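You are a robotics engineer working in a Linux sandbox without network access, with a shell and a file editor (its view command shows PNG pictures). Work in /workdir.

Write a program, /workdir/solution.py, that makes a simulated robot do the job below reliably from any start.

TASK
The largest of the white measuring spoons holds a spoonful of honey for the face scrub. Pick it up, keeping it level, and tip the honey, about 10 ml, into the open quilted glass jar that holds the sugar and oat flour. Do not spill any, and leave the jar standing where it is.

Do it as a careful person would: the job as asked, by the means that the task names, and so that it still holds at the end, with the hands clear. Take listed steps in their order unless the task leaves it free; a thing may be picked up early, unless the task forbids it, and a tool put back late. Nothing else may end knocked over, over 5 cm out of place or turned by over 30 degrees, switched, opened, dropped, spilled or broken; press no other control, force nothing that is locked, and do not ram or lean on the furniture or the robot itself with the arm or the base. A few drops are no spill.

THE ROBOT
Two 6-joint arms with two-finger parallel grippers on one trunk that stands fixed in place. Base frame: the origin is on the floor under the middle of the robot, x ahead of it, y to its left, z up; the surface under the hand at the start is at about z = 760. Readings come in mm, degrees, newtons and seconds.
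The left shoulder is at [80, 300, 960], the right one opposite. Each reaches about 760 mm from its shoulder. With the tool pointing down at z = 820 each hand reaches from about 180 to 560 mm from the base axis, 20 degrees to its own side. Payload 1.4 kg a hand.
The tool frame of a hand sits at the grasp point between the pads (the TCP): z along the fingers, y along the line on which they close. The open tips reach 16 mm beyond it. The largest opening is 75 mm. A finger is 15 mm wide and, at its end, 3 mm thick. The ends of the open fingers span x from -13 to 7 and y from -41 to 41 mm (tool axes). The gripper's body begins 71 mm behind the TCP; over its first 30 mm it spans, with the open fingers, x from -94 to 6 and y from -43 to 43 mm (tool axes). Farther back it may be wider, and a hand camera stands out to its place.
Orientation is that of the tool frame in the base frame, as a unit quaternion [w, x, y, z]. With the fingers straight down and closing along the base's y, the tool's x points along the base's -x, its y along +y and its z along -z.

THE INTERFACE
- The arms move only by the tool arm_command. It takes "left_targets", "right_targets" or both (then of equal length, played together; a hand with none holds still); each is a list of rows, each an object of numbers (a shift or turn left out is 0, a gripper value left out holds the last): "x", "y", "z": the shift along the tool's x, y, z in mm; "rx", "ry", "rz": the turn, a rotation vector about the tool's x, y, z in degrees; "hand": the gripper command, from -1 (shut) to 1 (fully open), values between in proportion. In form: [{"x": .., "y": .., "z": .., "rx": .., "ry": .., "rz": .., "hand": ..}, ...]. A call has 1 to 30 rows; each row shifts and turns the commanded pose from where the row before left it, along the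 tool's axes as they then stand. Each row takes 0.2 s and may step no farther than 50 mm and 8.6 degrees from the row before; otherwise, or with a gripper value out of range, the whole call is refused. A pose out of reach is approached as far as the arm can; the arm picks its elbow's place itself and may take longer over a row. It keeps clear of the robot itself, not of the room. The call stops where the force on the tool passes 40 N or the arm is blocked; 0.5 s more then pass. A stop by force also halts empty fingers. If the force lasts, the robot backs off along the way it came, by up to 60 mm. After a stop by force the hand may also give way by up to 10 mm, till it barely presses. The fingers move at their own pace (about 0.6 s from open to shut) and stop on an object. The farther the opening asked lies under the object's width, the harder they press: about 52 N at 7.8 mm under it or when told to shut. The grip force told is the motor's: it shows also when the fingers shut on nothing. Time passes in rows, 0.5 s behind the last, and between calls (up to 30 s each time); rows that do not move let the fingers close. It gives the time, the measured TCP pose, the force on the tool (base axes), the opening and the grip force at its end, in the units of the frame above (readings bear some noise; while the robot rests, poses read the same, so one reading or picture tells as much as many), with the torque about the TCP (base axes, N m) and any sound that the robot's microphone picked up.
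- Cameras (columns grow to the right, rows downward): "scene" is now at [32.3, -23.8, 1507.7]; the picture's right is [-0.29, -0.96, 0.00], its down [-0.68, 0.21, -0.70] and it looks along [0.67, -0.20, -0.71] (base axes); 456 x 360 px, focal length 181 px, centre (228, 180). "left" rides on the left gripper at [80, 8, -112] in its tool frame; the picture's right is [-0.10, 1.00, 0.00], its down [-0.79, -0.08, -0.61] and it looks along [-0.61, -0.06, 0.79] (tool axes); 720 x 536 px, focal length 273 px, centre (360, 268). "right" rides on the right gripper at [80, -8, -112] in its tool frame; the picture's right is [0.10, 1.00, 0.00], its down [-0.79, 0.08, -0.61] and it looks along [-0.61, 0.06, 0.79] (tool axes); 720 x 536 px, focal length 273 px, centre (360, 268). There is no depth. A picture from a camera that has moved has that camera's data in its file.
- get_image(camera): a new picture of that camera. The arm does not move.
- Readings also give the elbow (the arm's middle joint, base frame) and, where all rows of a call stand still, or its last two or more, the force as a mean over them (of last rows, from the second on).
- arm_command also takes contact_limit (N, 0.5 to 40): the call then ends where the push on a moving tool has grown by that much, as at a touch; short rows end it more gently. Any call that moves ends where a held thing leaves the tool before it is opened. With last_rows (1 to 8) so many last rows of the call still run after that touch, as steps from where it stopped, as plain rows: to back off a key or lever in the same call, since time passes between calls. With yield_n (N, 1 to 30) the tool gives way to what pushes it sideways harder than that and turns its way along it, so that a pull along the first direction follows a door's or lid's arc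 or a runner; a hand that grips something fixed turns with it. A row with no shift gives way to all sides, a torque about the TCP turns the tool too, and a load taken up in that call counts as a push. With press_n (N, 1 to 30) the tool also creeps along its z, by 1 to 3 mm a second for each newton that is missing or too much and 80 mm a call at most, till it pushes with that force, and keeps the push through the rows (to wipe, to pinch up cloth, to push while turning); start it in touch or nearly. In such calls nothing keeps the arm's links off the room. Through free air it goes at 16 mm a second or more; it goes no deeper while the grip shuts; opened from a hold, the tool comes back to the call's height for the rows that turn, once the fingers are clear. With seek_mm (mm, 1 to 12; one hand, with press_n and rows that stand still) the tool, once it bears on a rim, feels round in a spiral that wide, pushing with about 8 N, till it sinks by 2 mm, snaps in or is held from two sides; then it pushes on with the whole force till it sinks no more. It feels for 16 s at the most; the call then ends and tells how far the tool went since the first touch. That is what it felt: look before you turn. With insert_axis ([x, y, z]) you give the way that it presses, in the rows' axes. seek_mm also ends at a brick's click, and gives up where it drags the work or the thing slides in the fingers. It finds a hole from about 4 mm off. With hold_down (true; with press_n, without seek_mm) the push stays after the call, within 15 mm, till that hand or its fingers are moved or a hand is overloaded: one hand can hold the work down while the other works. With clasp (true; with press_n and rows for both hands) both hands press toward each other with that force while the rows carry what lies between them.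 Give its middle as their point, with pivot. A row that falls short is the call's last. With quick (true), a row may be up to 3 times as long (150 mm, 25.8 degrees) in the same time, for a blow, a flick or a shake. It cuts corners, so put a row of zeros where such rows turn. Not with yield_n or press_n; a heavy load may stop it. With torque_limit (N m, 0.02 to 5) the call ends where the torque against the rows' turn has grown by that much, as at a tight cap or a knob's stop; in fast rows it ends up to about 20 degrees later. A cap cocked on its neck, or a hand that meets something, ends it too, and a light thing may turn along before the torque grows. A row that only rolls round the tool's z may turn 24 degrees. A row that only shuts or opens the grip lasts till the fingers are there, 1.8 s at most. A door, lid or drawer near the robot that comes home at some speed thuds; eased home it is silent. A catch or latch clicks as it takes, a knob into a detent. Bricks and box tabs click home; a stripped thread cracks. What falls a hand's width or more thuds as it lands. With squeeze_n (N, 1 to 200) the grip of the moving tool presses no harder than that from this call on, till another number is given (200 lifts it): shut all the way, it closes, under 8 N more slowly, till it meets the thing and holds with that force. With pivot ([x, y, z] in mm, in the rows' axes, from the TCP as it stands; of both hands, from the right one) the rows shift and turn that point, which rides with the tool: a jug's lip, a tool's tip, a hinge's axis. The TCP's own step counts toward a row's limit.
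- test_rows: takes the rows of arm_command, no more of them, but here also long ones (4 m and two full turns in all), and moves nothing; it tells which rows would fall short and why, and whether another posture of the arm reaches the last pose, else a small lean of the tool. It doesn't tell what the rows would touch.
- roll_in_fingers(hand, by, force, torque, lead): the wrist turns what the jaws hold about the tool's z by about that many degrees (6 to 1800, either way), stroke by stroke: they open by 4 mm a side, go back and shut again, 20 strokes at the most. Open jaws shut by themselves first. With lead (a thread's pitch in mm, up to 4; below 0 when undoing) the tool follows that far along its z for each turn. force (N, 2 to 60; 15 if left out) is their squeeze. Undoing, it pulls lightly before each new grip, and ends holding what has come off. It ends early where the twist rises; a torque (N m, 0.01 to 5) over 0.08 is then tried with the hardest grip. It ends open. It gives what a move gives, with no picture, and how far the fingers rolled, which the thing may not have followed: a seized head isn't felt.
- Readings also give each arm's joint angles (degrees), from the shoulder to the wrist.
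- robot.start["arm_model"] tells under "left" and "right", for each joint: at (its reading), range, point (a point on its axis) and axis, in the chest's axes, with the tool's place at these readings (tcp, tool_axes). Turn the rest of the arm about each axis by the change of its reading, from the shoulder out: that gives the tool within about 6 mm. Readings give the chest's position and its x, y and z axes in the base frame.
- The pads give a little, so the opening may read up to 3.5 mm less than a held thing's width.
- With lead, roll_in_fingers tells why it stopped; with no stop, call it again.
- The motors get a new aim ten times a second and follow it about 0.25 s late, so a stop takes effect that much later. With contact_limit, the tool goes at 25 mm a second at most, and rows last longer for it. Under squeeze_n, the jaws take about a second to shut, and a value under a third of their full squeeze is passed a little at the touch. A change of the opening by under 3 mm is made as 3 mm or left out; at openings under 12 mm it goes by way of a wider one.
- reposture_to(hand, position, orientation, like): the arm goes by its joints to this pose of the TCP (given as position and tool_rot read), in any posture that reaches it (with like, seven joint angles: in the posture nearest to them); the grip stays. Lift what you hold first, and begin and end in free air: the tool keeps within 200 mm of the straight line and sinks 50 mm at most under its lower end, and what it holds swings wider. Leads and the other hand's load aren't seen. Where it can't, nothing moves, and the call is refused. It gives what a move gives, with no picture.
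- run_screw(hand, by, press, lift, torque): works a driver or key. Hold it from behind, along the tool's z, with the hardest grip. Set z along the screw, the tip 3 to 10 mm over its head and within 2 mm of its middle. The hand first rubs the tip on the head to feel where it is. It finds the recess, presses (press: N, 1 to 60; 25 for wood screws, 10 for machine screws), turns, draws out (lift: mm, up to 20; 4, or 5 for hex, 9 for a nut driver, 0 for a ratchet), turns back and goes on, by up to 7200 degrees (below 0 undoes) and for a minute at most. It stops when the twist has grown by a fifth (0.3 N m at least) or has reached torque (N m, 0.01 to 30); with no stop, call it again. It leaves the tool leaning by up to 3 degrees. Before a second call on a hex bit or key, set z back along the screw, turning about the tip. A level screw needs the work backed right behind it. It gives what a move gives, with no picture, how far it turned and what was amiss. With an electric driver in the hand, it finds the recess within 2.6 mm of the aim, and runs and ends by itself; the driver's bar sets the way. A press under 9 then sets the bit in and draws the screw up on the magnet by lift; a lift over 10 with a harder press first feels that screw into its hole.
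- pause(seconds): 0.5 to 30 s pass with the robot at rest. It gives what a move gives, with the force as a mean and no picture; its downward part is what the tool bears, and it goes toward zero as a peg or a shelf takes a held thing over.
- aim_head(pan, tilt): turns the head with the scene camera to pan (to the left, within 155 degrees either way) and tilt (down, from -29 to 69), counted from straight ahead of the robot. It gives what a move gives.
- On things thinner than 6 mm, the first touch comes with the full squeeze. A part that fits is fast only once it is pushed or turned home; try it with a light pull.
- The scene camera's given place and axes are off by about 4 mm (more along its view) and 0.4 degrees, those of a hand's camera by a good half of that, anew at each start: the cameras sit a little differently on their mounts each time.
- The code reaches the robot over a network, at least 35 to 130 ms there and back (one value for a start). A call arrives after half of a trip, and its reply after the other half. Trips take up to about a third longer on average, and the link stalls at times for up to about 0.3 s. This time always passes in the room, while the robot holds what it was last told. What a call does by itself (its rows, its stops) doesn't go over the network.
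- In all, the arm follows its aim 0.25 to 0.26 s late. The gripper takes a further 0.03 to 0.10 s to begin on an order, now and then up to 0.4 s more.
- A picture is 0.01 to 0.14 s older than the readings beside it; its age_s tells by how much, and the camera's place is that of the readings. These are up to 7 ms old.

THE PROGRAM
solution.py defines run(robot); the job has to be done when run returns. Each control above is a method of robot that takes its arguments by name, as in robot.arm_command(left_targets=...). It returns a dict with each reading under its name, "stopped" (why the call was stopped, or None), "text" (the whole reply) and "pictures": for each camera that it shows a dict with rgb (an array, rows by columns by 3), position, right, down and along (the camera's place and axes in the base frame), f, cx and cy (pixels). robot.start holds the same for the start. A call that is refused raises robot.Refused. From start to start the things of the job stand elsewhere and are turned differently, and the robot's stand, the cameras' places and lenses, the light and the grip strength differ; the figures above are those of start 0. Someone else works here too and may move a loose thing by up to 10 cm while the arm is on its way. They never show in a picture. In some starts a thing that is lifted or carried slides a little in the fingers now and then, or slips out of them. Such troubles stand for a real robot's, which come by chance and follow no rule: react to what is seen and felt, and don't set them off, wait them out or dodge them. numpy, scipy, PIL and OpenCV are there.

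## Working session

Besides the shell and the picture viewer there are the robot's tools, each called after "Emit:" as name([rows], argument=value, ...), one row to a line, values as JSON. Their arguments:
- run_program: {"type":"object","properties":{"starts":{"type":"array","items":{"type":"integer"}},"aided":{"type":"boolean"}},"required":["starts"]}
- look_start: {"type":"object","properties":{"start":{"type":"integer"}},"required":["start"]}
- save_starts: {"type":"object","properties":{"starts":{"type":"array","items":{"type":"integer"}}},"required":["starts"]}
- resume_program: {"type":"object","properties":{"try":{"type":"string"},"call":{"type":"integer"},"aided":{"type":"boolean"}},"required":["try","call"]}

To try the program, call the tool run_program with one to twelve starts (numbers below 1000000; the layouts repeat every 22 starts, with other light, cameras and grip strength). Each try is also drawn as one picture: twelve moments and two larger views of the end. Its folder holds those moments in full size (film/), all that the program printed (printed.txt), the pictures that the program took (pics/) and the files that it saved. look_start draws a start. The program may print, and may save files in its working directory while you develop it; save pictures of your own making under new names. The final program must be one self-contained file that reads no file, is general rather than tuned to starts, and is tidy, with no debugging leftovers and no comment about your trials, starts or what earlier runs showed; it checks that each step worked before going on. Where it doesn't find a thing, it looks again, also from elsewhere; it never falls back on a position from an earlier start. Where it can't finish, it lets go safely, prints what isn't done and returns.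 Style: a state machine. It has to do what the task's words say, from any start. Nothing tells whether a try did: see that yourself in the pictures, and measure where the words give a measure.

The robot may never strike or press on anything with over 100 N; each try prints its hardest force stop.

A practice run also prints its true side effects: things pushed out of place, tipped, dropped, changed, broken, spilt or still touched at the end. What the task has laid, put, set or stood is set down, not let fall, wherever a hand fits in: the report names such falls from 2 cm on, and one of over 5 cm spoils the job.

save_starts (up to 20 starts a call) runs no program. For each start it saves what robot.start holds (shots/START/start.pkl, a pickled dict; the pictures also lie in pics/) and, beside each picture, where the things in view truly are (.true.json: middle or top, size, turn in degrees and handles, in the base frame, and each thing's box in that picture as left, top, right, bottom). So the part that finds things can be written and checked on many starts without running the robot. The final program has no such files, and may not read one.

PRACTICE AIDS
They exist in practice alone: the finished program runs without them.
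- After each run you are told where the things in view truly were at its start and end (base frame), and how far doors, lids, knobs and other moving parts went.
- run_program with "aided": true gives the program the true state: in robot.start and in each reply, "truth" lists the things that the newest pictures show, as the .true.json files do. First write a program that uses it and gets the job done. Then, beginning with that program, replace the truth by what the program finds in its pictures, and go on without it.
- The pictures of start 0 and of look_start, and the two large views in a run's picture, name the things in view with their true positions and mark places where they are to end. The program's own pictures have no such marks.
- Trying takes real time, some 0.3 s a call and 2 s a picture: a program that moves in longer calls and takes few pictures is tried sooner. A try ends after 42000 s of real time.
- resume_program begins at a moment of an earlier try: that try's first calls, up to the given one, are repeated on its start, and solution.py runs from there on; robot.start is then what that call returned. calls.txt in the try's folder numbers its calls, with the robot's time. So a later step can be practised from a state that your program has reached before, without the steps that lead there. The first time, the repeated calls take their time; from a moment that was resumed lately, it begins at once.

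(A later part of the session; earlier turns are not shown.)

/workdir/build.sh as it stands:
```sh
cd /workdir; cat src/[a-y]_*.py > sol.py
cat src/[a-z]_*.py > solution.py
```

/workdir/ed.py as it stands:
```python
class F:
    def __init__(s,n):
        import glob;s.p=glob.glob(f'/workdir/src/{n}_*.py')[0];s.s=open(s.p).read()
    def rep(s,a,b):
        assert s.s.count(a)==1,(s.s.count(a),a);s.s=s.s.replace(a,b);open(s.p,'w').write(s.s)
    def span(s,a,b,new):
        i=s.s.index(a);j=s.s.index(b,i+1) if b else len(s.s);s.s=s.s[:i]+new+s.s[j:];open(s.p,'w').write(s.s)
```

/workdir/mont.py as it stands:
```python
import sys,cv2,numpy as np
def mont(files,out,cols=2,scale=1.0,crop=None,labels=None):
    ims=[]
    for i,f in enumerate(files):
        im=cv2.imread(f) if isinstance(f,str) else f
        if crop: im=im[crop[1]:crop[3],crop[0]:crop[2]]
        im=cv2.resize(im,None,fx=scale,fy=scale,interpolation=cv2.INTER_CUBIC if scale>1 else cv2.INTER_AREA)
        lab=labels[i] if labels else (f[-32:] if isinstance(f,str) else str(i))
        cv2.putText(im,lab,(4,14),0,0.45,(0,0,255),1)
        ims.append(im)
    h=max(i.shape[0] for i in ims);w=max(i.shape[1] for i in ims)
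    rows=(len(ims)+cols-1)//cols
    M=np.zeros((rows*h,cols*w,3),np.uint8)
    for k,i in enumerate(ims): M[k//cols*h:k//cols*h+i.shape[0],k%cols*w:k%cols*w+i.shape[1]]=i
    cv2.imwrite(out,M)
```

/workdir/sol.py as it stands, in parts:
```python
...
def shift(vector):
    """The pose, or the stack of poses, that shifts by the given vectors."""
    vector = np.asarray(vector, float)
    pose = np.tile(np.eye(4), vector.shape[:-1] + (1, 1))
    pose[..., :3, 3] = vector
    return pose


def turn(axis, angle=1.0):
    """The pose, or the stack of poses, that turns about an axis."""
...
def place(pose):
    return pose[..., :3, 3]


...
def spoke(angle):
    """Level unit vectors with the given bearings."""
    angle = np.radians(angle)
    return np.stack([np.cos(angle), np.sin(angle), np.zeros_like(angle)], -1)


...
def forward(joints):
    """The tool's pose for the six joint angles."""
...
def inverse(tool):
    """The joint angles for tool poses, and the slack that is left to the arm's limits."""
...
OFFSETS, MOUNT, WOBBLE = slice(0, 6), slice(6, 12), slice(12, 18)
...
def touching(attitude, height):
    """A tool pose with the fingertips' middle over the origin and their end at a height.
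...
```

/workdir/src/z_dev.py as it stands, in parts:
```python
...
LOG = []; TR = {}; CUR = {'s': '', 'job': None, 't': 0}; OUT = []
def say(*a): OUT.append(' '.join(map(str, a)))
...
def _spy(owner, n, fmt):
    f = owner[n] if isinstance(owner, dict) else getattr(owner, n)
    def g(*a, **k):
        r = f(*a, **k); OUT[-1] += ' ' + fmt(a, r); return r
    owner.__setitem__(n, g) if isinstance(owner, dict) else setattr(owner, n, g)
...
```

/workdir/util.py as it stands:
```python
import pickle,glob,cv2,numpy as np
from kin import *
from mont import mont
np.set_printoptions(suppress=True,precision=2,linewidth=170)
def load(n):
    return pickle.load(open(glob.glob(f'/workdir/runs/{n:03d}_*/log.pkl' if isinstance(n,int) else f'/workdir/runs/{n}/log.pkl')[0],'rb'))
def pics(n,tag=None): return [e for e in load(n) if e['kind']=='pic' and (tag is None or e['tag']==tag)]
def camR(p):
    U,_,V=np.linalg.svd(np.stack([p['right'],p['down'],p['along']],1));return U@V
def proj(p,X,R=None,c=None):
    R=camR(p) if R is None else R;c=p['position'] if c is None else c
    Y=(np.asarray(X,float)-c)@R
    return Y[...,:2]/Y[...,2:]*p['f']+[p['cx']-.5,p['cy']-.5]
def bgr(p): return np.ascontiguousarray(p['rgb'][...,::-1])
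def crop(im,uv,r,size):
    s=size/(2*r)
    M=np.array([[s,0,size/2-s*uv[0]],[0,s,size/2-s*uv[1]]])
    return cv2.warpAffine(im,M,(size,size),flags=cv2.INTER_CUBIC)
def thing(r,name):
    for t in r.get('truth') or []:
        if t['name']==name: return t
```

Emit:
run_program(starts=[12,13,14,15,16,17,18,19,20,21], aided=true)

```text
start 12: the program ran to its end; ended at 289 s after 134 calls; force stops 0; side effects: none; picture: runs/010_start12/film.png
truly, at the start (base frame, mm): large measuring spoon middle [643.0, -74.0, 769.0], turned 154.0 degrees; quilted glass jar middle [523.0, 8.0, 811.0], turned -9.0 degrees; vanilla cap middle [510.0, 345.0, 858.0], turned -78.0 degrees; vanilla extract bottle middle [510.0, 345.0, 811.0], turned -78.0 degrees; metal screw band middle [535.0, 249.0, 768.0], turned -60.0 degrees; small measuring spoon middle [541.0, -299.0, 765.0], turned -2.0 degrees; flat metal lid middle [535.0, 248.0, 761.0], turned -76.0 degrees; medium measuring spoon middle [559.0, -250.0, 766.0], turned 7.0 degrees; mixing spatula middle [520.0, -175.0, 762.0], turned -12.0 degrees; kitchen scale middle [525.0, -475.0, 769.0], turned -90.0 degrees; lid middle [550.0, 485.0, 834.0], turned -105.0 degrees; honey bottle middle [566.0, 141.0, 788.0], turned -66.0 degrees; kitchen scale tare button middle [439.0, -530.0, 779.0], slid to -0.0 (shut 0.0, open 2.0); tea tree oil bottle middle [550.0, 485.0, 800.0], turned -105.0 degrees; honey cap middle [643.0, 175.0, 788.0], turned -66.0 degrees; honey flip lid middle [655.0, 180.0, 789.0], turned to 0.0 degrees (shut 0.0, open 165.0)
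truly, at the end (base frame, mm): large measuring spoon middle [327.0, -68.0, 769.0], turned 128.0 degrees; quilted glass jar middle [523.0, 8.0, 811.0], turned -9.0 degrees; vanilla cap middle [510.0, 345.0, 858.0], turned -78.0 degrees; vanilla extract bottle middle [510.0, 345.0, 811.0], turned -78.0 degrees; metal screw band middle [535.0, 249.0, 768.0], turned -60.0 degrees; flat metal lid middle [535.0, 248.0, 761.0], turned -76.0 degrees; lid middle [585.0, 415.0, 834.0], turned -80.0 degrees; lavender oil bottle middle [585.0, 415.0, 800.0], turned -80.0 degrees; lid middle [550.0, 485.0, 834.0], turned -105.0 degrees; honey bottle middle [566.0, 141.0, 788.0], turned -66.0 degrees; tea tree oil bottle middle [550.0, 485.0, 800.0], turned -105.0 degrees; honey cap middle [643.0, 175.0, 788.0], turned -66.0 degrees; honey flip lid middle [655.0, 180.0, 789.0], turned to 0.0 degrees (shut 0.0, open 165.0); mixing spatula middle [520.0, -175.0, 762.0], turned -12.0 degrees; gift jar lid middle [505.0, 600.0, 811.0], turned -90.0 degrees; small gift jar middle [505.0, 600.0, 788.0], turned -90.0 degrees
truly, parts that move: kitchen scale tare button slides from 0 (shut) to 2 (open) mm: -0 at the start, -0 to -0 on the way, -0 at the end; honey flip lid turns from 0 (shut) to 165 (open) degrees: 0 at the start, 0 to 0 on the way, 0 at the end
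search survey choose turn_handle relocate choose fetch relocate choose fetch relocate choose pick lift sight_jar pour put_down

start 13: the program ran to its end; ended at 222 s after 102 calls; force stops 0; side effects: none; picture: runs/010_start13/film.png
truly, at the start (base frame, mm): large measuring spoon middle [689.0, -164.0, 769.0], turned -174.0 degrees; quilted glass jar middle [561.0, 1.0, 811.0], turned -90.0 degrees; vanilla cap middle [510.0, 295.0, 858.0], turned -78.0 degrees; vanilla extract bottle middle [510.0, 295.0, 811.0], turned -78.0 degrees; mixing spatula middle [520.0, -225.0, 762.0], turned -12.0 degrees; small measuring spoon middle [541.0, -349.0, 765.0], turned -2.0 degrees; medium measuring spoon middle [559.0, -300.0, 766.0], turned 7.0 degrees; lid middle [585.0, 365.0, 834.0], turned -80.0 degrees; metal screw band middle [535.0, 199.0, 768.0], turned -60.0 degrees; flat metal lid middle [535.0, 198.0, 761.0], turned -76.0 degrees; lavender oil bottle middle [585.0, 365.0, 800.0], turned -80.0 degrees; tea tree oil bottle middle [550.0, 435.0, 800.0], turned -105.0 degrees; gift jar lid middle [505.0, 550.0, 811.0], turned -90.0 degrees; kitchen scale middle [525.0, -525.0, 769.0], turned -90.0 degrees; honey bottle middle [566.0, 91.0, 788.0], turned -66.0 degrees; small gift jar middle [505.0, 550.0, 788.0], turned -90.0 degrees
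truly, at the end (base frame, mm): large measuring spoon middle [455.0, -116.0, 769.0], turned 97.0 degrees; quilted glass jar middle [561.0, 1.0, 811.0], turned -90.0 degrees; vanilla cap middle [510.0, 295.0, 858.0], turned -78.0 degrees; vanilla extract bottle middle [510.0, 295.0, 811.0], turned -78.0 degrees; lid middle [585.0, 365.0, 834.0], turned -80.0 degrees; metal screw band middle [535.0, 199.0, 768.0], turned -60.0 degrees; flat metal lid middle [535.0, 198.0, 761.0], turned -76.0 degrees; lavender oil bottle middle [585.0, 365.0, 800.0], turned -80.0 degrees; tea tree oil bottle middle [550.0, 435.0, 800.0], turned -105.0 degrees; mixing spatula middle [520.0, -225.0, 762.0], turned -12.0 degrees; gift jar lid middle [505.0, 550.0, 811.0], turned -90.0 degrees; honey bottle middle [566.0, 91.0, 788.0], turned -66.0 degrees; small gift jar middle [505.0, 550.0, 788.0], turned -90.0 degrees; medium measuring spoon middle [559.0, -300.0, 766.0], turned 7.0 degrees; honey cap middle [643.0, 125.0, 788.0], turned -66.0 degrees; small measuring spoon middle [541.0, -349.0, 765.0], turned -2.0 degrees
truly, parts that move: honey flip lid turns from 0 (shut) to 165 (open) degrees: 0 at the start, 0 to 0 on the way, 0 at the end
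search survey choose fetch relocate choose pick lift sight_jar pour put_down

start 14: the program ran to its end; ended at 137 s after 60 calls; force stops 0; side effects: none; picture: runs/010_start14/film.png
truly, at the start (base frame, mm): large measuring spoon middle [508.0, -116.0, 769.0], turned 18.0 degrees; quilted glass jar middle [511.0, 1.0, 811.0], turned -90.0 degrees; vanilla cap middle [460.0, 295.0, 858.0], turned -78.0 degrees; vanilla extract bottle middle [460.0, 295.0, 811.0], turned -78.0 degrees; mixing spatula middle [470.0, -225.0, 762.0], turned -12.0 degrees; small measuring spoon middle [491.0, -349.0, 765.0], turned -2.0 degrees; lid middle [535.0, 365.0, 834.0], turned -80.0 degrees; medium measuring spoon middle [509.0, -300.0, 766.0], turned 7.0 degrees; lid middle [500.0, 435.0, 834.0], turned -105.0 degrees; metal screw band middle [485.0, 199.0, 768.0], turned -60.0 degrees; lavender oil bottle middle [535.0, 365.0, 800.0], turned -80.0 degrees; flat metal lid middle [485.0, 198.0, 761.0], turned -76.0 degrees; tea tree oil bottle middle [500.0, 435.0, 800.0], turned -105.0 degrees; honey bottle middle [516.0, 91.0, 788.0], turned -66.0 degrees; kitchen scale middle [475.0, -525.0, 769.0], turned -90.0 degrees; gift jar lid middle [455.0, 550.0, 811.0], turned -90.0 degrees
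truly, at the end (base frame, mm): large measuring spoon middle [505.0, -115.0, 769.0], turned 18.0 degrees; quilted glass jar middle [511.0, 1.0, 811.0], turned -90.0 degrees; vanilla cap middle [460.0, 295.0, 858.0], turned -78.0 degrees; vanilla extract bottle middle [460.0, 295.0, 811.0], turned -78.0 degrees; lid middle [535.0, 365.0, 834.0], turned -80.0 degrees; lid middle [500.0, 435.0, 834.0], turned -105.0 degrees; metal screw band middle [485.0, 199.0, 768.0], turned -60.0 degrees; lavender oil bottle middle [535.0, 365.0, 800.0], turned -80.0 degrees; flat metal lid middle [485.0, 198.0, 761.0], turned -76.0 degrees; tea tree oil bottle middle [500.0, 435.0, 800.0], turned -105.0 degrees; mixing spatula middle [470.0, -225.0, 762.0], turned -12.0 degrees; honey bottle middle [516.0, 91.0, 788.0], turned -66.0 degrees; gift jar lid middle [455.0, 550.0, 811.0], turned -90.0 degrees; small gift jar middle [455.0, 550.0, 788.0], turned -90.0 degrees; medium measuring spoon middle [509.0, -300.0, 766.0], turned 7.0 degrees; honey cap middle [593.0, 125.0, 788.0], turned -66.0 degrees
truly, parts that move: honey flip lid turns from 0 (shut) to 165 (open) degrees: 0 at the start, 0 to 0 on the way, 0 at the end
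search survey choose pick lift sight_jar pour put_down

start 15: the program ran to its end; ended at 134 s after 66 calls; force stops 0; side effects: none; picture: runs/010_start15/film.png
truly, at the start (base frame, mm): large measuring spoon middle [695.0, -164.0, 769.0], turned 29.0 degrees; quilted glass jar middle [501.0, -41.0, 811.0], turned 43.0 degrees; vanilla cap middle [510.0, 295.0, 858.0], turned -78.0 degrees; vanilla extract bottle middle [510.0, 295.0, 811.0], turned -78.0 degrees; mixing spatula middle [520.0, -225.0, 762.0], turned -12.0 degrees; small measuring spoon middle [541.0, -349.0, 765.0], turned -2.0 degrees; medium measuring spoon middle [559.0, -300.0, 766.0], turned 7.0 degrees; lid middle [585.0, 365.0, 834.0], turned -80.0 degrees; metal screw band middle [535.0, 199.0, 768.0], turned -60.0 degrees; flat metal lid middle [535.0, 198.0, 761.0], turned -76.0 degrees; lavender oil bottle middle [585.0, 365.0, 800.0], turned -80.0 degrees; gift jar lid middle [505.0, 550.0, 811.0], turned -90.0 degrees; honey bottle middle [566.0, 91.0, 788.0], turned -66.0 degrees; kitchen scale middle [525.0, -525.0, 769.0], turned -90.0 degrees; small gift jar middle [505.0, 550.0, 788.0], turned -90.0 degrees; kitchen scale tare button middle [439.0, -580.0, 779.0], slid to -0.0 (shut 0.0, open 2.0)
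truly, at the end (base frame, mm): large measuring spoon middle [694.0, -164.0, 769.0], turned 29.0 degrees; quilted glass jar middle [501.0, -41.0, 811.0], turned 43.0 degrees; vanilla cap middle [510.0, 295.0, 858.0], turned -78.0 degrees; vanilla extract bottle middle [510.0, 295.0, 811.0], turned -78.0 degrees; lid middle [585.0, 365.0, 834.0], turned -80.0 degrees; metal screw band middle [535.0, 199.0, 768.0], turned -60.0 degrees; lid middle [550.0, 435.0, 834.0], turned -105.0 degrees; flat metal lid middle [535.0, 198.0, 761.0], turned -76.0 degrees; lavender oil bottle middle [585.0, 365.0, 800.0], turned -80.0 degrees; tea tree oil bottle middle [550.0, 435.0, 800.0], turned -105.0 degrees; mixing spatula middle [520.0, -225.0, 762.0], turned -12.0 degrees; honey bottle middle [566.0, 91.0, 788.0], turned -66.0 degrees; gift jar lid middle [505.0, 550.0, 811.0], turned -90.0 degrees; medium measuring spoon middle [559.0, -300.0, 766.0], turned 7.0 degrees; small gift jar middle [505.0, 550.0, 788.0], turned -90.0 degrees; honey cap middle [643.0, 125.0, 788.0], turned -66.0 degrees
truly, parts that move: kitchen scale tare button slides from 0 (shut) to 2 (open) mm: -0 at the start, -0 to -0 on the way, -0 at the end; honey flip lid turns from 0 (shut) to 165 (open) degrees: 0 at the start, 0 to 0 on the way, 0 at the end
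search survey choose pick lift sight_jar pour put_down

start 16: the program ran to its end; ended at 97 s after 49 calls; force stops 0; side effects: none; picture: runs/010_start16/film.png
truly, at the start (base frame, mm): large measuring spoon middle [745.0, -114.0, 769.0], turned -163.0 degrees; quilted glass jar middle [569.0, -41.0, 811.0], turned 22.0 degrees; vanilla extract bottle middle [560.0, 345.0, 811.0], turned -78.0 degrees; metal screw band middle [585.0, 249.0, 768.0], turned -60.0 degrees; small measuring spoon middle [591.0, -299.0, 765.0], turned -2.0 degrees; flat metal lid middle [585.0, 248.0, 761.0], turned -76.0 degrees; mixing spatula middle [570.0, -175.0, 762.0], turned -12.0 degrees; medium measuring spoon middle [609.0, -250.0, 766.0], turned 7.0 degrees; kitchen scale tare button middle [489.0, -530.0, 779.0], slid to -0.0 (shut 0.0, open 2.0); kitchen scale middle [575.0, -475.0, 769.0], turned -90.0 degrees; honey bottle middle [616.0, 141.0, 788.0], turned -66.0 degrees; tea tree oil bottle middle [600.0, 485.0, 800.0], turned -105.0 degrees; honey cap middle [693.0, 175.0, 788.0], turned -66.0 degrees; gift jar lid middle [555.0, 600.0, 811.0], turned -90.0 degrees; honey flip lid middle [705.0, 180.0, 789.0], turned to 0.0 degrees (shut 0.0, open 165.0); small gift jar middle [555.0, 600.0, 788.0], turned -90.0 degrees
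truly, at the end (base frame, mm): large measuring spoon middle [628.0, -85.0, 769.0], turned -118.0 degrees; quilted glass jar middle [569.0, -41.0, 811.0], turned 22.0 degrees; vanilla extract bottle middle [560.0, 345.0, 811.0], turned -78.0 degrees; metal screw band middle [585.0, 249.0, 768.0], turned -60.0 degrees; mixing spatula middle [570.0, -175.0, 762.0], turned -12.0 degrees; flat metal lid middle [585.0, 248.0, 761.0], turned -76.0 degrees; medium measuring spoon middle [609.0, -250.0, 766.0], turned 7.0 degrees; honey bottle middle [616.0, 141.0, 788.0], turned -66.0 degrees; tea tree oil bottle middle [600.0, 485.0, 800.0], turned -105.0 degrees; small measuring spoon middle [591.0, -299.0, 765.0], turned -2.0 degrees; honey cap middle [693.0, 175.0, 788.0], turned -66.0 degrees; gift jar lid middle [555.0, 600.0, 811.0], turned -90.0 degrees; honey flip lid middle [705.0, 180.0, 789.0], turned to 0.0 degrees (shut 0.0, open 165.0); small gift jar middle [555.0, 600.0, 788.0], turned -90.0 degrees; ramekin middle [815.0, -230.0, 783.0], turned -90.0 degrees; brown sugar tub lid middle [785.0, 435.0, 832.0], turned -76.0 degrees
truly, parts that move: kitchen scale tare button slides from 0 (shut) to 2 (open) mm: -0 at the start, -0 to -0 on the way, -0 at the end; honey flip lid turns from 0 (shut) to 165 (open) degrees: 0 at the start, 0 to 0 on the way, 0 at the end
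Not done: Failure('the hand cannot get at the spoon')
search survey relocate choose fetch relocate choose

start 17: the program ran to its end; ended at 129 s after 59 calls; force stops 0; side effects: none; picture: runs/010_start17/film.png
truly, at the start (base frame, mm): large measuring spoon middle [618.0, -96.0, 769.0], turned 19.0 degrees; quilted glass jar middle [454.0, -40.0, 811.0], turned -168.0 degrees; vanilla cap middle [510.0, 295.0, 858.0], turned -78.0 degrees; vanilla extract bottle middle [510.0, 295.0, 811.0], turned -78.0 degrees; mixing spatula middle [520.0, -225.0, 762.0], turned -12.0 degrees; small measuring spoon middle [541.0, -349.0, 765.0], turned -2.0 degrees; medium measuring spoon middle [559.0, -300.0, 766.0], turned 7.0 degrees; metal screw band middle [535.0, 199.0, 768.0], turned -60.0 degrees; lid middle [585.0, 365.0, 834.0], turned -80.0 degrees; flat metal lid middle [535.0, 198.0, 761.0], turned -76.0 degrees; lavender oil bottle middle [585.0, 365.0, 800.0], turned -80.0 degrees; honey bottle middle [566.0, 91.0, 788.0], turned -66.0 degrees; kitchen scale middle [525.0, -525.0, 769.0], turned -90.0 degrees; gift jar lid middle [505.0, 550.0, 811.0], turned -90.0 degrees; small gift jar middle [505.0, 550.0, 788.0], turned -90.0 degrees; kitchen scale tare button middle [439.0, -580.0, 779.0], slid to -0.0 (shut 0.0, open 2.0)
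truly, at the end (base frame, mm): large measuring spoon middle [619.0, -97.0, 769.0], turned 19.0 degrees; quilted glass jar middle [454.0, -40.0, 811.0], turned -168.0 degrees; vanilla cap middle [510.0, 295.0, 858.0], turned -78.0 degrees; vanilla extract bottle middle [510.0, 295.0, 811.0], turned -78.0 degrees; lid middle [585.0, 365.0, 834.0], turned -80.0 degrees; metal screw band middle [535.0, 199.0, 768.0], turned -60.0 degrees; flat metal lid middle [535.0, 198.0, 761.0], turned -76.0 degrees; lavender oil bottle middle [585.0, 365.0, 800.0], turned -80.0 degrees; honey bottle middle [566.0, 91.0, 788.0], turned -66.0 degrees; mixing spatula middle [520.0, -225.0, 762.0], turned -12.0 degrees; gift jar lid middle [505.0, 550.0, 811.0], turned -90.0 degrees; small gift jar middle [505.0, 550.0, 788.0], turned -90.0 degrees; honey cap middle [643.0, 125.0, 788.0], turned -66.0 degrees; honey flip lid middle [655.0, 130.0, 789.0], turned to 0.0 degrees (shut 0.0, open 165.0); brown sugar tub lid middle [735.0, 385.0, 832.0], turned -76.0 degrees; brown sugar tub middle [735.0, 385.0, 798.0], turned -76.0 degrees
truly, parts that move: kitchen scale tare button slides from 0 (shut) to 2 (open) mm: -0 at the start, -0 to -0 on the way, -0 at the end; honey flip lid turns from 0 (shut) to 165 (open) degrees: 0 at the start, 0 to 0 on the way, 0 at the end
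search survey choose pick lift sight_jar pour put_down

start 18: the program ran to its end; ended at 128 s after 60 calls; force stops 0; side effects: none; picture: runs/010_start18/film.png
truly, at the start (base frame, mm): large measuring spoon middle [637.0, -134.0, 769.0], turned 12.0 degrees; quilted glass jar middle [432.0, -49.0, 811.0], turned 131.0 degrees; vanilla cap middle [510.0, 295.0, 858.0], turned -78.0 degrees; vanilla extract bottle middle [510.0, 295.0, 811.0], turned -78.0 degrees; mixing spatula middle [520.0, -225.0, 762.0], turned -12.0 degrees; small measuring spoon middle [541.0, -349.0, 765.0], turned -2.0 degrees; medium measuring spoon middle [559.0, -300.0, 766.0], turned 7.0 degrees; lid middle [585.0, 365.0, 834.0], turned -80.0 degrees; metal screw band middle [535.0, 199.0, 768.0], turned -60.0 degrees; flat metal lid middle [535.0, 198.0, 761.0], turned -76.0 degrees; lavender oil bottle middle [585.0, 365.0, 800.0], turned -80.0 degrees; gift jar lid middle [505.0, 550.0, 811.0], turned -90.0 degrees; kitchen scale middle [525.0, -525.0, 769.0], turned -90.0 degrees; honey bottle middle [566.0, 91.0, 788.0], turned -66.0 degrees; small gift jar middle [505.0, 550.0, 788.0], turned -90.0 degrees; kitchen scale tare button middle [439.0, -580.0, 779.0], slid to -0.0 (shut 0.0, open 2.0)
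truly, at the end (base frame, mm): large measuring spoon middle [636.0, -135.0, 769.0], turned 12.0 degrees; quilted glass jar middle [432.0, -49.0, 811.0], turned 131.0 degrees; vanilla cap middle [510.0, 295.0, 858.0], turned -78.0 degrees; vanilla extract bottle middle [510.0, 295.0, 811.0], turned -78.0 degrees; lid middle [585.0, 365.0, 834.0], turned -80.0 degrees; metal screw band middle [535.0, 199.0, 768.0], turned -60.0 degrees; flat metal lid middle [535.0, 198.0, 761.0], turned -76.0 degrees; lavender oil bottle middle [585.0, 365.0, 800.0], turned -80.0 degrees; mixing spatula middle [520.0, -225.0, 762.0], turned -12.0 degrees; honey bottle middle [566.0, 91.0, 788.0], turned -66.0 degrees; gift jar lid middle [505.0, 550.0, 811.0], turned -90.0 degrees; small gift jar middle [505.0, 550.0, 788.0], turned -90.0 degrees; medium measuring spoon middle [559.0, -300.0, 766.0], turned 7.0 degrees; honey cap middle [643.0, 125.0, 788.0], turned -66.0 degrees; honey flip lid middle [655.0, 130.0, 789.0], turned to 0.0 degrees (shut 0.0, open 165.0); brown sugar tub lid middle [735.0, 385.0, 832.0], turned -76.0 degrees
truly, parts that move: kitchen scale tare button slides from 0 (shut) to 2 (open) mm: -0 at the start, -0 to -0 on the way, -0 at the end; honey flip lid turns from 0 (shut) to 165 (open) degrees: 0 at the start, 0 to 0 on the way, 0 at the end
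search survey choose pick lift sight_jar pour put_down

start 19: the program ran to its end; ended at 142 s after 63 calls; force stops 0; side effects: none; picture: runs/010_start19/film.png
truly, at the start (base frame, mm): large measuring spoon middle [518.0, -147.0, 769.0], turned -3.0 degrees; quilted glass jar middle [561.0, -49.0, 811.0], turned -90.0 degrees; vanilla cap middle [510.0, 245.0, 858.0], turned -78.0 degrees; vanilla extract bottle middle [510.0, 245.0, 811.0], turned -78.0 degrees; mixing spatula middle [520.0, -275.0, 762.0], turned -12.0 degrees; tea tree oil bottle middle [550.0, 385.0, 800.0], turned -105.0 degrees; lavender oil bottle middle [585.0, 315.0, 800.0], turned -80.0 degrees; medium measuring spoon middle [559.0, -350.0, 766.0], turned 7.0 degrees; small measuring spoon middle [541.0, -399.0, 765.0], turned -2.0 degrees; metal screw band middle [535.0, 149.0, 768.0], turned -60.0 degrees; gift jar lid middle [505.0, 500.0, 811.0], turned -90.0 degrees; flat metal lid middle [535.0, 148.0, 761.0], turned -76.0 degrees; small gift jar middle [505.0, 500.0, 788.0], turned -90.0 degrees; honey bottle middle [566.0, 41.0, 788.0], turned -66.0 degrees; kitchen scale middle [525.0, -575.0, 769.0], turned -90.0 degrees; brown sugar tub lid middle [735.0, 335.0, 832.0], turned -76.0 degrees
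truly, at the end (base frame, mm): large measuring spoon middle [519.0, -147.0, 769.0], turned -3.0 degrees; quilted glass jar middle [561.0, -49.0, 811.0], turned -90.0 degrees; vanilla cap middle [510.0, 245.0, 858.0], turned -78.0 degrees; vanilla extract bottle middle [510.0, 245.0, 811.0], turned -78.0 degrees; tea tree oil bottle middle [550.0, 385.0, 800.0], turned -105.0 degrees; lavender oil bottle middle [585.0, 315.0, 800.0], turned -80.0 degrees; metal screw band middle [535.0, 149.0, 768.0], turned -60.0 degrees; gift jar lid middle [505.0, 500.0, 811.0], turned -90.0 degrees; flat metal lid middle [535.0, 148.0, 761.0], turned -76.0 degrees; mixing spatula middle [520.0, -275.0, 762.0], turned -12.0 degrees; small gift jar middle [505.0, 500.0, 788.0], turned -90.0 degrees; honey bottle middle [566.0, 41.0, 788.0], turned -66.0 degrees; medium measuring spoon middle [559.0, -350.0, 766.0], turned 7.0 degrees; small measuring spoon middle [541.0, -399.0, 765.0], turned -2.0 degrees; honey cap middle [643.0, 75.0, 788.0], turned -66.0 degrees; honey flip lid middle [655.0, 80.0, 789.0], turned to 0.0 degrees (shut 0.0, open 165.0)
truly, parts that move: honey flip lid turns from 0 (shut) to 165 (open) degrees: 0 at the start, 0 to 0 on the way, 0 at the end
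search survey choose pick lift sight_jar pour put_down

start 20: the program ran to its end; ended at 282 s after 149 calls; force stops 0; side effects: none; picture: runs/010_start20/film.png
truly, at the start (base frame, mm): large measuring spoon middle [657.0, -65.0, 769.0], turned -122.0 degrees; quilted glass jar middle [438.0, -21.0, 811.0], turned -54.0 degrees; vanilla cap middle [460.0, 345.0, 858.0], turned -78.0 degrees; vanilla extract bottle middle [460.0, 345.0, 811.0], turned -78.0 degrees; small measuring spoon middle [491.0, -299.0, 765.0], turned -2.0 degrees; metal screw band middle [485.0, 249.0, 768.0], turned -60.0 degrees; flat metal lid middle [485.0, 248.0, 761.0], turned -76.0 degrees; medium measuring spoon middle [509.0, -250.0, 766.0], turned 7.0 degrees; mixing spatula middle [470.0, -175.0, 762.0], turned -12.0 degrees; lid middle [500.0, 485.0, 834.0], turned -105.0 degrees; kitchen scale middle [475.0, -475.0, 769.0], turned -90.0 degrees; honey bottle middle [516.0, 141.0, 788.0], turned -66.0 degrees; tea tree oil bottle middle [500.0, 485.0, 800.0], turned -105.0 degrees; kitchen scale tare button middle [389.0, -530.0, 779.0], slid to -0.0 (shut 0.0, open 2.0); honey cap middle [593.0, 175.0, 788.0], turned -66.0 degrees; honey flip lid middle [605.0, 180.0, 789.0], turned to 0.0 degrees (shut 0.0, open 165.0)
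truly, at the end (base frame, mm): large measuring spoon middle [551.0, -23.0, 769.0], turned -67.0 degrees; quilted glass jar middle [438.0, -21.0, 811.0], turned -54.0 degrees; vanilla cap middle [460.0, 345.0, 858.0], turned -78.0 degrees; vanilla extract bottle middle [460.0, 345.0, 811.0], turned -78.0 degrees; metal screw band middle [485.0, 249.0, 768.0], turned -60.0 degrees; flat metal lid middle [485.0, 248.0, 761.0], turned -76.0 degrees; lid middle [500.0, 485.0, 834.0], turned -105.0 degrees; honey bottle middle [516.0, 141.0, 788.0], turned -66.0 degrees; tea tree oil bottle middle [500.0, 485.0, 800.0], turned -105.0 degrees; honey cap middle [593.0, 175.0, 788.0], turned -66.0 degrees; honey flip lid middle [605.0, 180.0, 789.0], turned to 0.0 degrees (shut 0.0, open 165.0); mixing spatula middle [470.0, -175.0, 762.0], turned -12.0 degrees; gift jar lid middle [455.0, 600.0, 811.0], turned -90.0 degrees; brown sugar tub lid middle [685.0, 435.0, 832.0], turned -76.0 degrees; small gift jar middle [455.0, 600.0, 788.0], turned -90.0 degrees; brown sugar tub middle [685.0, 435.0, 798.0], turned -76.0 degrees
truly, parts that move: kitchen scale tare button slides from 0 (shut) to 2 (open) mm: -0 at the start, -0 to -0 on the way, -0 at the end; honey flip lid turns from 0 (shut) to 165 (open) degrees: 0 at the start, 0 to 0 on the way, 0 at the end
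Not done: Failure('the hand cannot get at the spoon')
search survey choose fetch relocate choose turn_handle relocate choose fetch relocate choose fetch relocate choose fetch relocate choose

start 21: the program ran to its end; ended at 143 s after 61 calls; force stops 0; side effects: none; picture: runs/010_start21/film.png
truly, at the start (base frame, mm): large measuring spoon middle [469.0, -110.0, 769.0], turned -41.0 degrees; quilted glass jar middle [511.0, 1.0, 811.0], turned -90.0 degrees; vanilla cap middle [460.0, 295.0, 858.0], turned -78.0 degrees; vanilla extract bottle middle [460.0, 295.0, 811.0], turned -78.0 degrees; lid middle [535.0, 365.0, 834.0], turned -80.0 degrees; small measuring spoon middle [491.0, -349.0, 765.0], turned -2.0 degrees; mixing spatula middle [470.0, -225.0, 762.0], turned -12.0 degrees; medium measuring spoon middle [509.0, -300.0, 766.0], turned 7.0 degrees; lid middle [500.0, 435.0, 834.0], turned -105.0 degrees; lavender oil bottle middle [535.0, 365.0, 800.0], turned -80.0 degrees; metal screw band middle [485.0, 199.0, 768.0], turned -60.0 degrees; flat metal lid middle [485.0, 198.0, 761.0], turned -76.0 degrees; tea tree oil bottle middle [500.0, 435.0, 800.0], turned -105.0 degrees; honey bottle middle [516.0, 91.0, 788.0], turned -66.0 degrees; kitchen scale middle [475.0, -525.0, 769.0], turned -90.0 degrees; gift jar lid middle [455.0, 550.0, 811.0], turned -90.0 degrees
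truly, at the end (base frame, mm): large measuring spoon middle [466.0, -104.0, 769.0], turned -41.0 degrees; quilted glass jar middle [511.0, 1.0, 811.0], turned -90.0 degrees; vanilla cap middle [460.0, 295.0, 858.0], turned -78.0 degrees; vanilla extract bottle middle [460.0, 295.0, 811.0], turned -78.0 degrees; lid middle [535.0, 365.0, 834.0], turned -80.0 degrees; lid middle [500.0, 435.0, 834.0], turned -105.0 degrees; metal screw band middle [485.0, 199.0, 768.0], turned -60.0 degrees; lavender oil bottle middle [535.0, 365.0, 800.0], turned -80.0 degrees; flat metal lid middle [485.0, 198.0, 761.0], turned -76.0 degrees; tea tree oil bottle middle [500.0, 435.0, 800.0], turned -105.0 degrees; mixing spatula middle [470.0, -225.0, 762.0], turned -12.0 degrees; honey bottle middle [516.0, 91.0, 788.0], turned -66.0 degrees; gift jar lid middle [455.0, 550.0, 811.0], turned -90.0 degrees; small gift jar middle [455.0, 550.0, 788.0], turned -90.0 degrees; medium measuring spoon middle [509.0, -300.0, 766.0], turned 7.0 degrees; honey cap middle [593.0, 125.0, 788.0], turned -66.0 degrees
truly, parts that move: honey flip lid turns from 0 (shut) to 165 (open) degrees: 0 at the start, 0 to 0 on the way, 0 at the end
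search survey choose pick lift sight_jar pour put_down
```

```bash
cd /workdir && for s in 12 20 16; do echo "## $s"; grep -v '^== \(choose\|lift\)' runs/010_start$s/trace.txt | awk '/^==/{print; n=0; next} {n++; if(n==2) print}' | sed 's/tcp \[[^]]*\] gap [0-9.]* //' | cut -c1-170 | head -30; done
```

```text
## 12
== search 0
== survey 5.9
pic 2 24.8 bel [645.2 -77.6 768.9] 153 0 true ([643.0, -74.0, 769.0], 154.0, 0) (0.5) S0.91 (1.1) J0.58 (0.4)
== turn_handle 30.4
pic 5 39.6 bel [643.9 -74.4 768.9] 154 0 true ([643.0, -74.0, 769.0], 154.0, 0) (3.1) J0.21
== relocate 58.3
pic 9 68.1 bel [ 583.8 -137.8  768.9] 143 0 true ([582.0, -135.0, 769.0], 143.0, 0) (0.5) S0.91 (1.2) J0.73 (1.0)
== fetch 68.1
pic 11 75.7 bel [ 582.6 -138.3  768.9] 143 0 true ([582.0, -135.0, 769.0], 143.0, 0) (3.8) J0.39
== relocate 112.5
pic 15 130.3 bel [393.7 -64.1 768.9] 173 0 true ([394.0, -63.0, 769.0], 173.0, 0) (0.9) S0.97 (3.3) J0.73 (3.9)
== fetch 130.3
pic 17 139.5 bel [394.5 -66.  768.9] 173 0 true ([394.0, -63.0, 769.0], 173.0, 0) (1.6) J0.17
== relocate 167.8
pic 21 182.6 bel [328.1 -69.6 768.9] 128 0 true ([328.0, -69.0, 769.0], 128.0, 0) (0.7) S0.97 (2.2) J0.68 (3.7)
== pick 182.6
pic 23 192.4 bel [325.5 -70.6 768.9] 128 0 true ([328.0, -69.0, 769.0], 128.0, 0) (1.5) J0.11
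== sight_jar 210.2
== pour 215.1 (array([30. , 63.4,  0.4]), 112)
pic 31 226.8 bel [510.1 -53.3 907. ] 69 17 true ([509.0, -52.0, 909.0], 69.0, 17)
== put_down 262.5
## 20
== search 0
== survey 5.9
pic 2 24.1 bel [677.1 -57.4 768.9] -125 0 true ([657.0, -65.0, 769.0], -122.0, 0) (0.5) S0.71 (4.6) J0.51 (4.2)
== fetch 27.2
pic 5 35.5 bel [661.8 -59.9 768.9] -123 0 true ([657.0, -65.0, 769.0], -122.0, 0) (2.3) J0.12
== relocate 69.0
pic 9 75.5 bel [589.9 -24.2 768.9] -90 0 true ([585.0, -30.0, 769.0], -90.0, 0) (0.5) S0.73 (1.2) J0.71 (1.1)
== turn_handle 75.5
pic 11 85.5 bel [589.4 -23.7 768.9] -91 0 true ([585.0, -30.0, 769.0], -90.0, 0) (2.8) J0.26
== relocate 117.6
pic 15 128.9 bel [ 622.5 -129.6  768.9] -143 0 true ([619.0, -136.0, 769.0], -144.0, 0) (0.5) S0.67 (0.9) J0.76 (0.9)
== fetch 128.9
pic 17 137.5 bel [ 623.4 -130.8  768.9] -143 0 true ([619.0, -136.0, 769.0], -144.0, 0) (2.3) J0.16
== relocate 166.7
pic 21 175.2 bel [637.  -78.  768.9] -173 0 true ([634.0, -85.0, 769.0], -174.0, 0) (0.4) S0.71 (0.9) J0.73 (0.7)
== fetch 175.2
pic 23 184.8 bel [637.8 -78.5 768.9] -173 0 true ([634.0, -85.0, 769.0], -174.0, 0) (0.7) J0.14
== relocate 222.6
pic 27 229.0 bel [588.8 -19.7 768.9] -113 0 true ([586.0, -27.0, 769.0], -114.0, 0) (0.6) S0.62 (0.7) J0.70 (0.8)
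== fetch 229.0
pic 29 237.6 bel [589.  -20.5 768.9] -114 0 true ([586.0, -27.0, 769.0], -114.0, 0) (0.7) J0.26
== relocate 275.1
pic 33 282.0 bel [554.  -16.7 768.9] -68 0 true ([551.0, -23.0, 769.0], -67.0, 0) (0.3) S0.81 (1.1) J0.71 (0.7)
## 16
== search 0
pic 1 9.0 bel [-44.3   0.  768.9] 0 0 true ([745.0, -114.0, 769.0], -163.0, 0) (0.3) S0.62 (1.1) J0.62 (2.4)
== survey 9.0
pic 3 26.3 bel [ 740.5 -109.1  768.9] -164 0 true ([745.0, -114.0, 769.0], -163.0, 0) (0.9) S0.79 (1.9) J0.60 (2.1)
== relocate 29.0
pic 6 34.1 bel [ 733.7 -109.7  768.9] -163 0 true ([745.0, -114.0, 769.0], -163.0, 0) (0.6) S0.62 (3.2) J0.66 (2.0)
== fetch 34.1
pic 8 42.0 bel [ 733.5 -107.4  768.9] -163 0 true ([745.0, -114.0, 769.0], -163.0, 0) (2.9) J0.11
== relocate 77.9
pic 12 96.9 bel [614.2 -77.2 768.9] -118 0 true ([628.0, -85.0, 769.0], -118.0, 0) (0.5) S0.43 (1.9) J0.66 (3.7)
```

```bash
cd /workdir && python3 - <<'E'
from util import *
ims=[];L=[]
for s in (12,16,20):
    P=pics(f'010_start{s}')
    idx=[i for i,e in enumerate(P) if e['tag'] in('survey','relocate')]
    for i in (idx[2],idx[-1]):
        ims.append(bgr(P[i]['pic'])[:400]);L.append(f'{s}:{i}')
mont(ims,'v/a.png',2,1,labels=L)
E
```

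```text
(no output)
```

View /workdir/v/a.png

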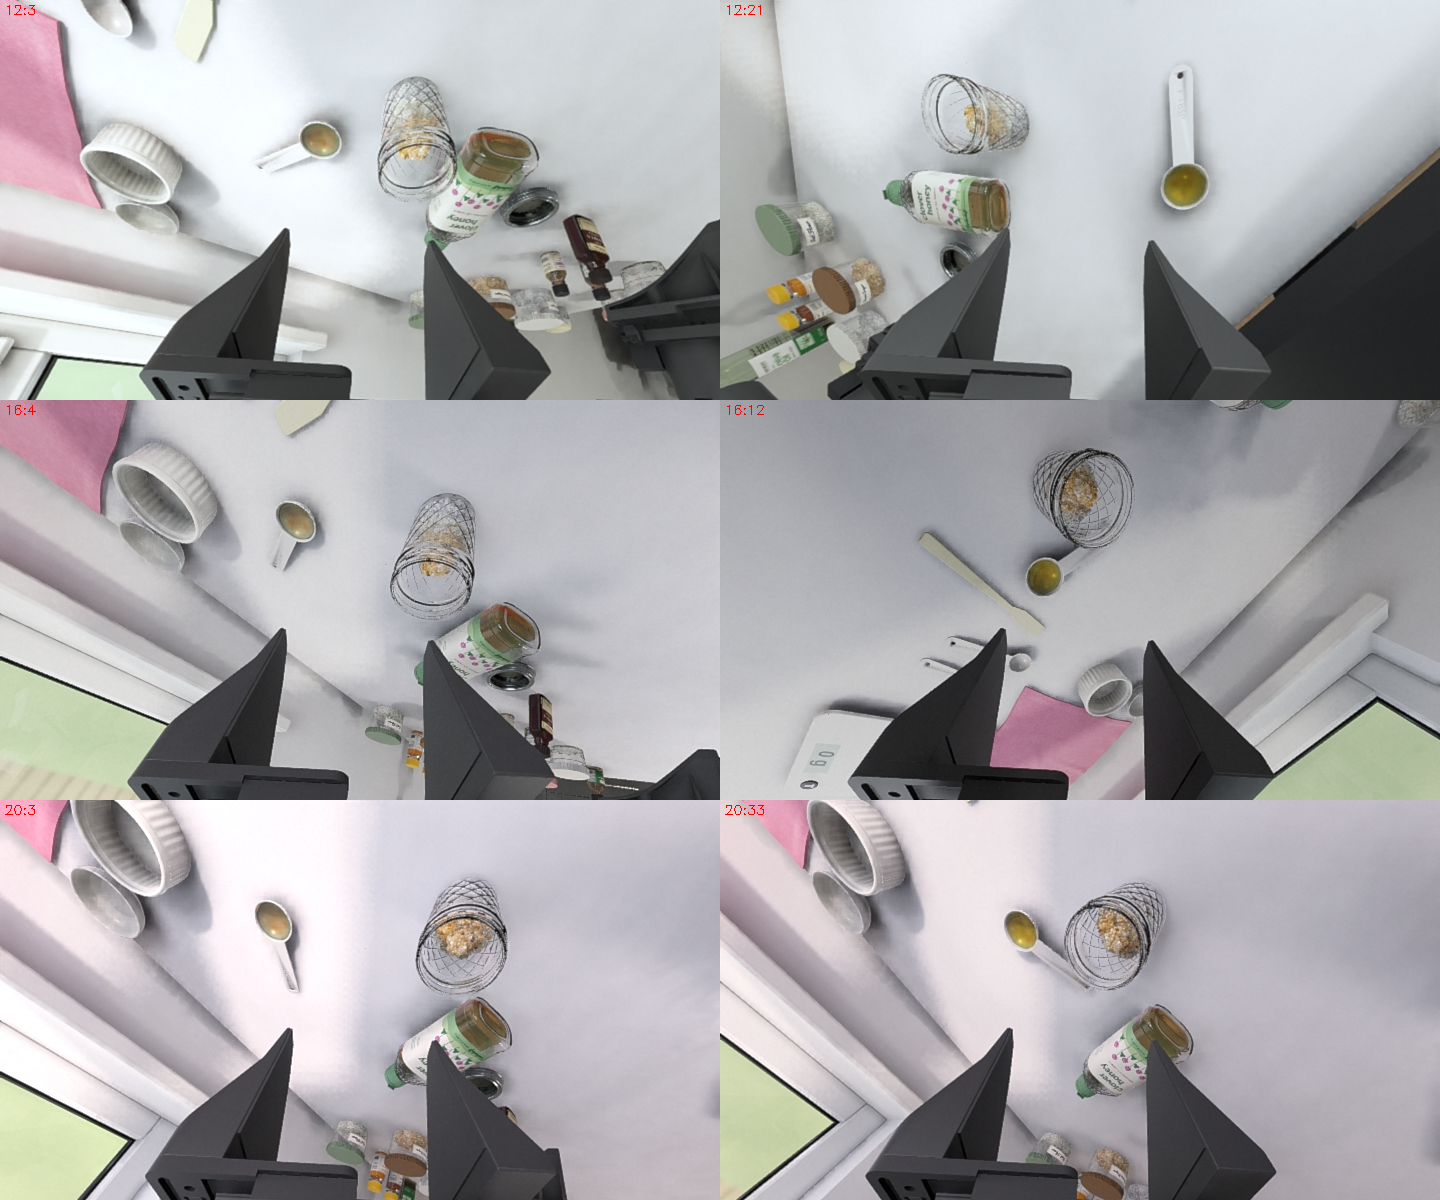

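```bash
cd /workdir && python3 - <<'E'
from ed import F
f=F('f')
f.rep("""((plan_pick, self.pick), (plan_fetch, self.fetch),
                               (plan_turn, self.turn_handle))""","""((plan_pick, self.pick), (plan_turn, self.turn_handle),
                               (plan_fetch, self.fetch))""")
f=F('e')
f.rep("- 55 * spoke","- 75 * spoke")
f.rep("-np.copysign(28, angle), angle - np.copysign(17, angle)","-np.copysign(22, angle), angle - np.copysign(12, angle)")
f.rep("fingers = touching(attitudes, 2)","fingers = touching(attitudes, 1.5)")
f=F('z')
f.rep("CUR['F'] = r['right_wrist_force']","""CUR['F'] = r['right_wrist_force']
        if CUR['s'] in WATCH:
            sp = [t for t in r.get('truth') or [] if t['name'] == 'large measuring spoon']; j = CUR['job']
            say('  cmd', CUR['t'], 'tip', place(forward(inverse(shift(r['right_position']) @ turn(Rotation.from_quat(np.roll(r['right_tool_rot'], -1)).as_rotvec(degrees=True)))[0] + j.belief.state[OFFSETS]) @ shift(16 * Z)), 'F', CUR['F'], sp and ('bowl', sp[0]['centre'] + 44.3 * spoke(sp[0]['yaw']), sp[0]['yaw'], sp[0]['tilt']))""")
f.rep("LOG = [];","WATCH = ['turn_handle']; LOG = [];")
f.rep("CUR['s'] = n;","globals()['ROWS_PER_CALL'] = 8 if n == 'turn_handle' else 30; CUR['s'] = n;")
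f.rep("_run = run","_spy(globals(), 'plan_turn', lambda a, r: str(r and (r[0][:3, :3].round(2).T.tolist(), r[1:])))\n_run = run")
E
sh build.sh
```

```text
(no output)
```

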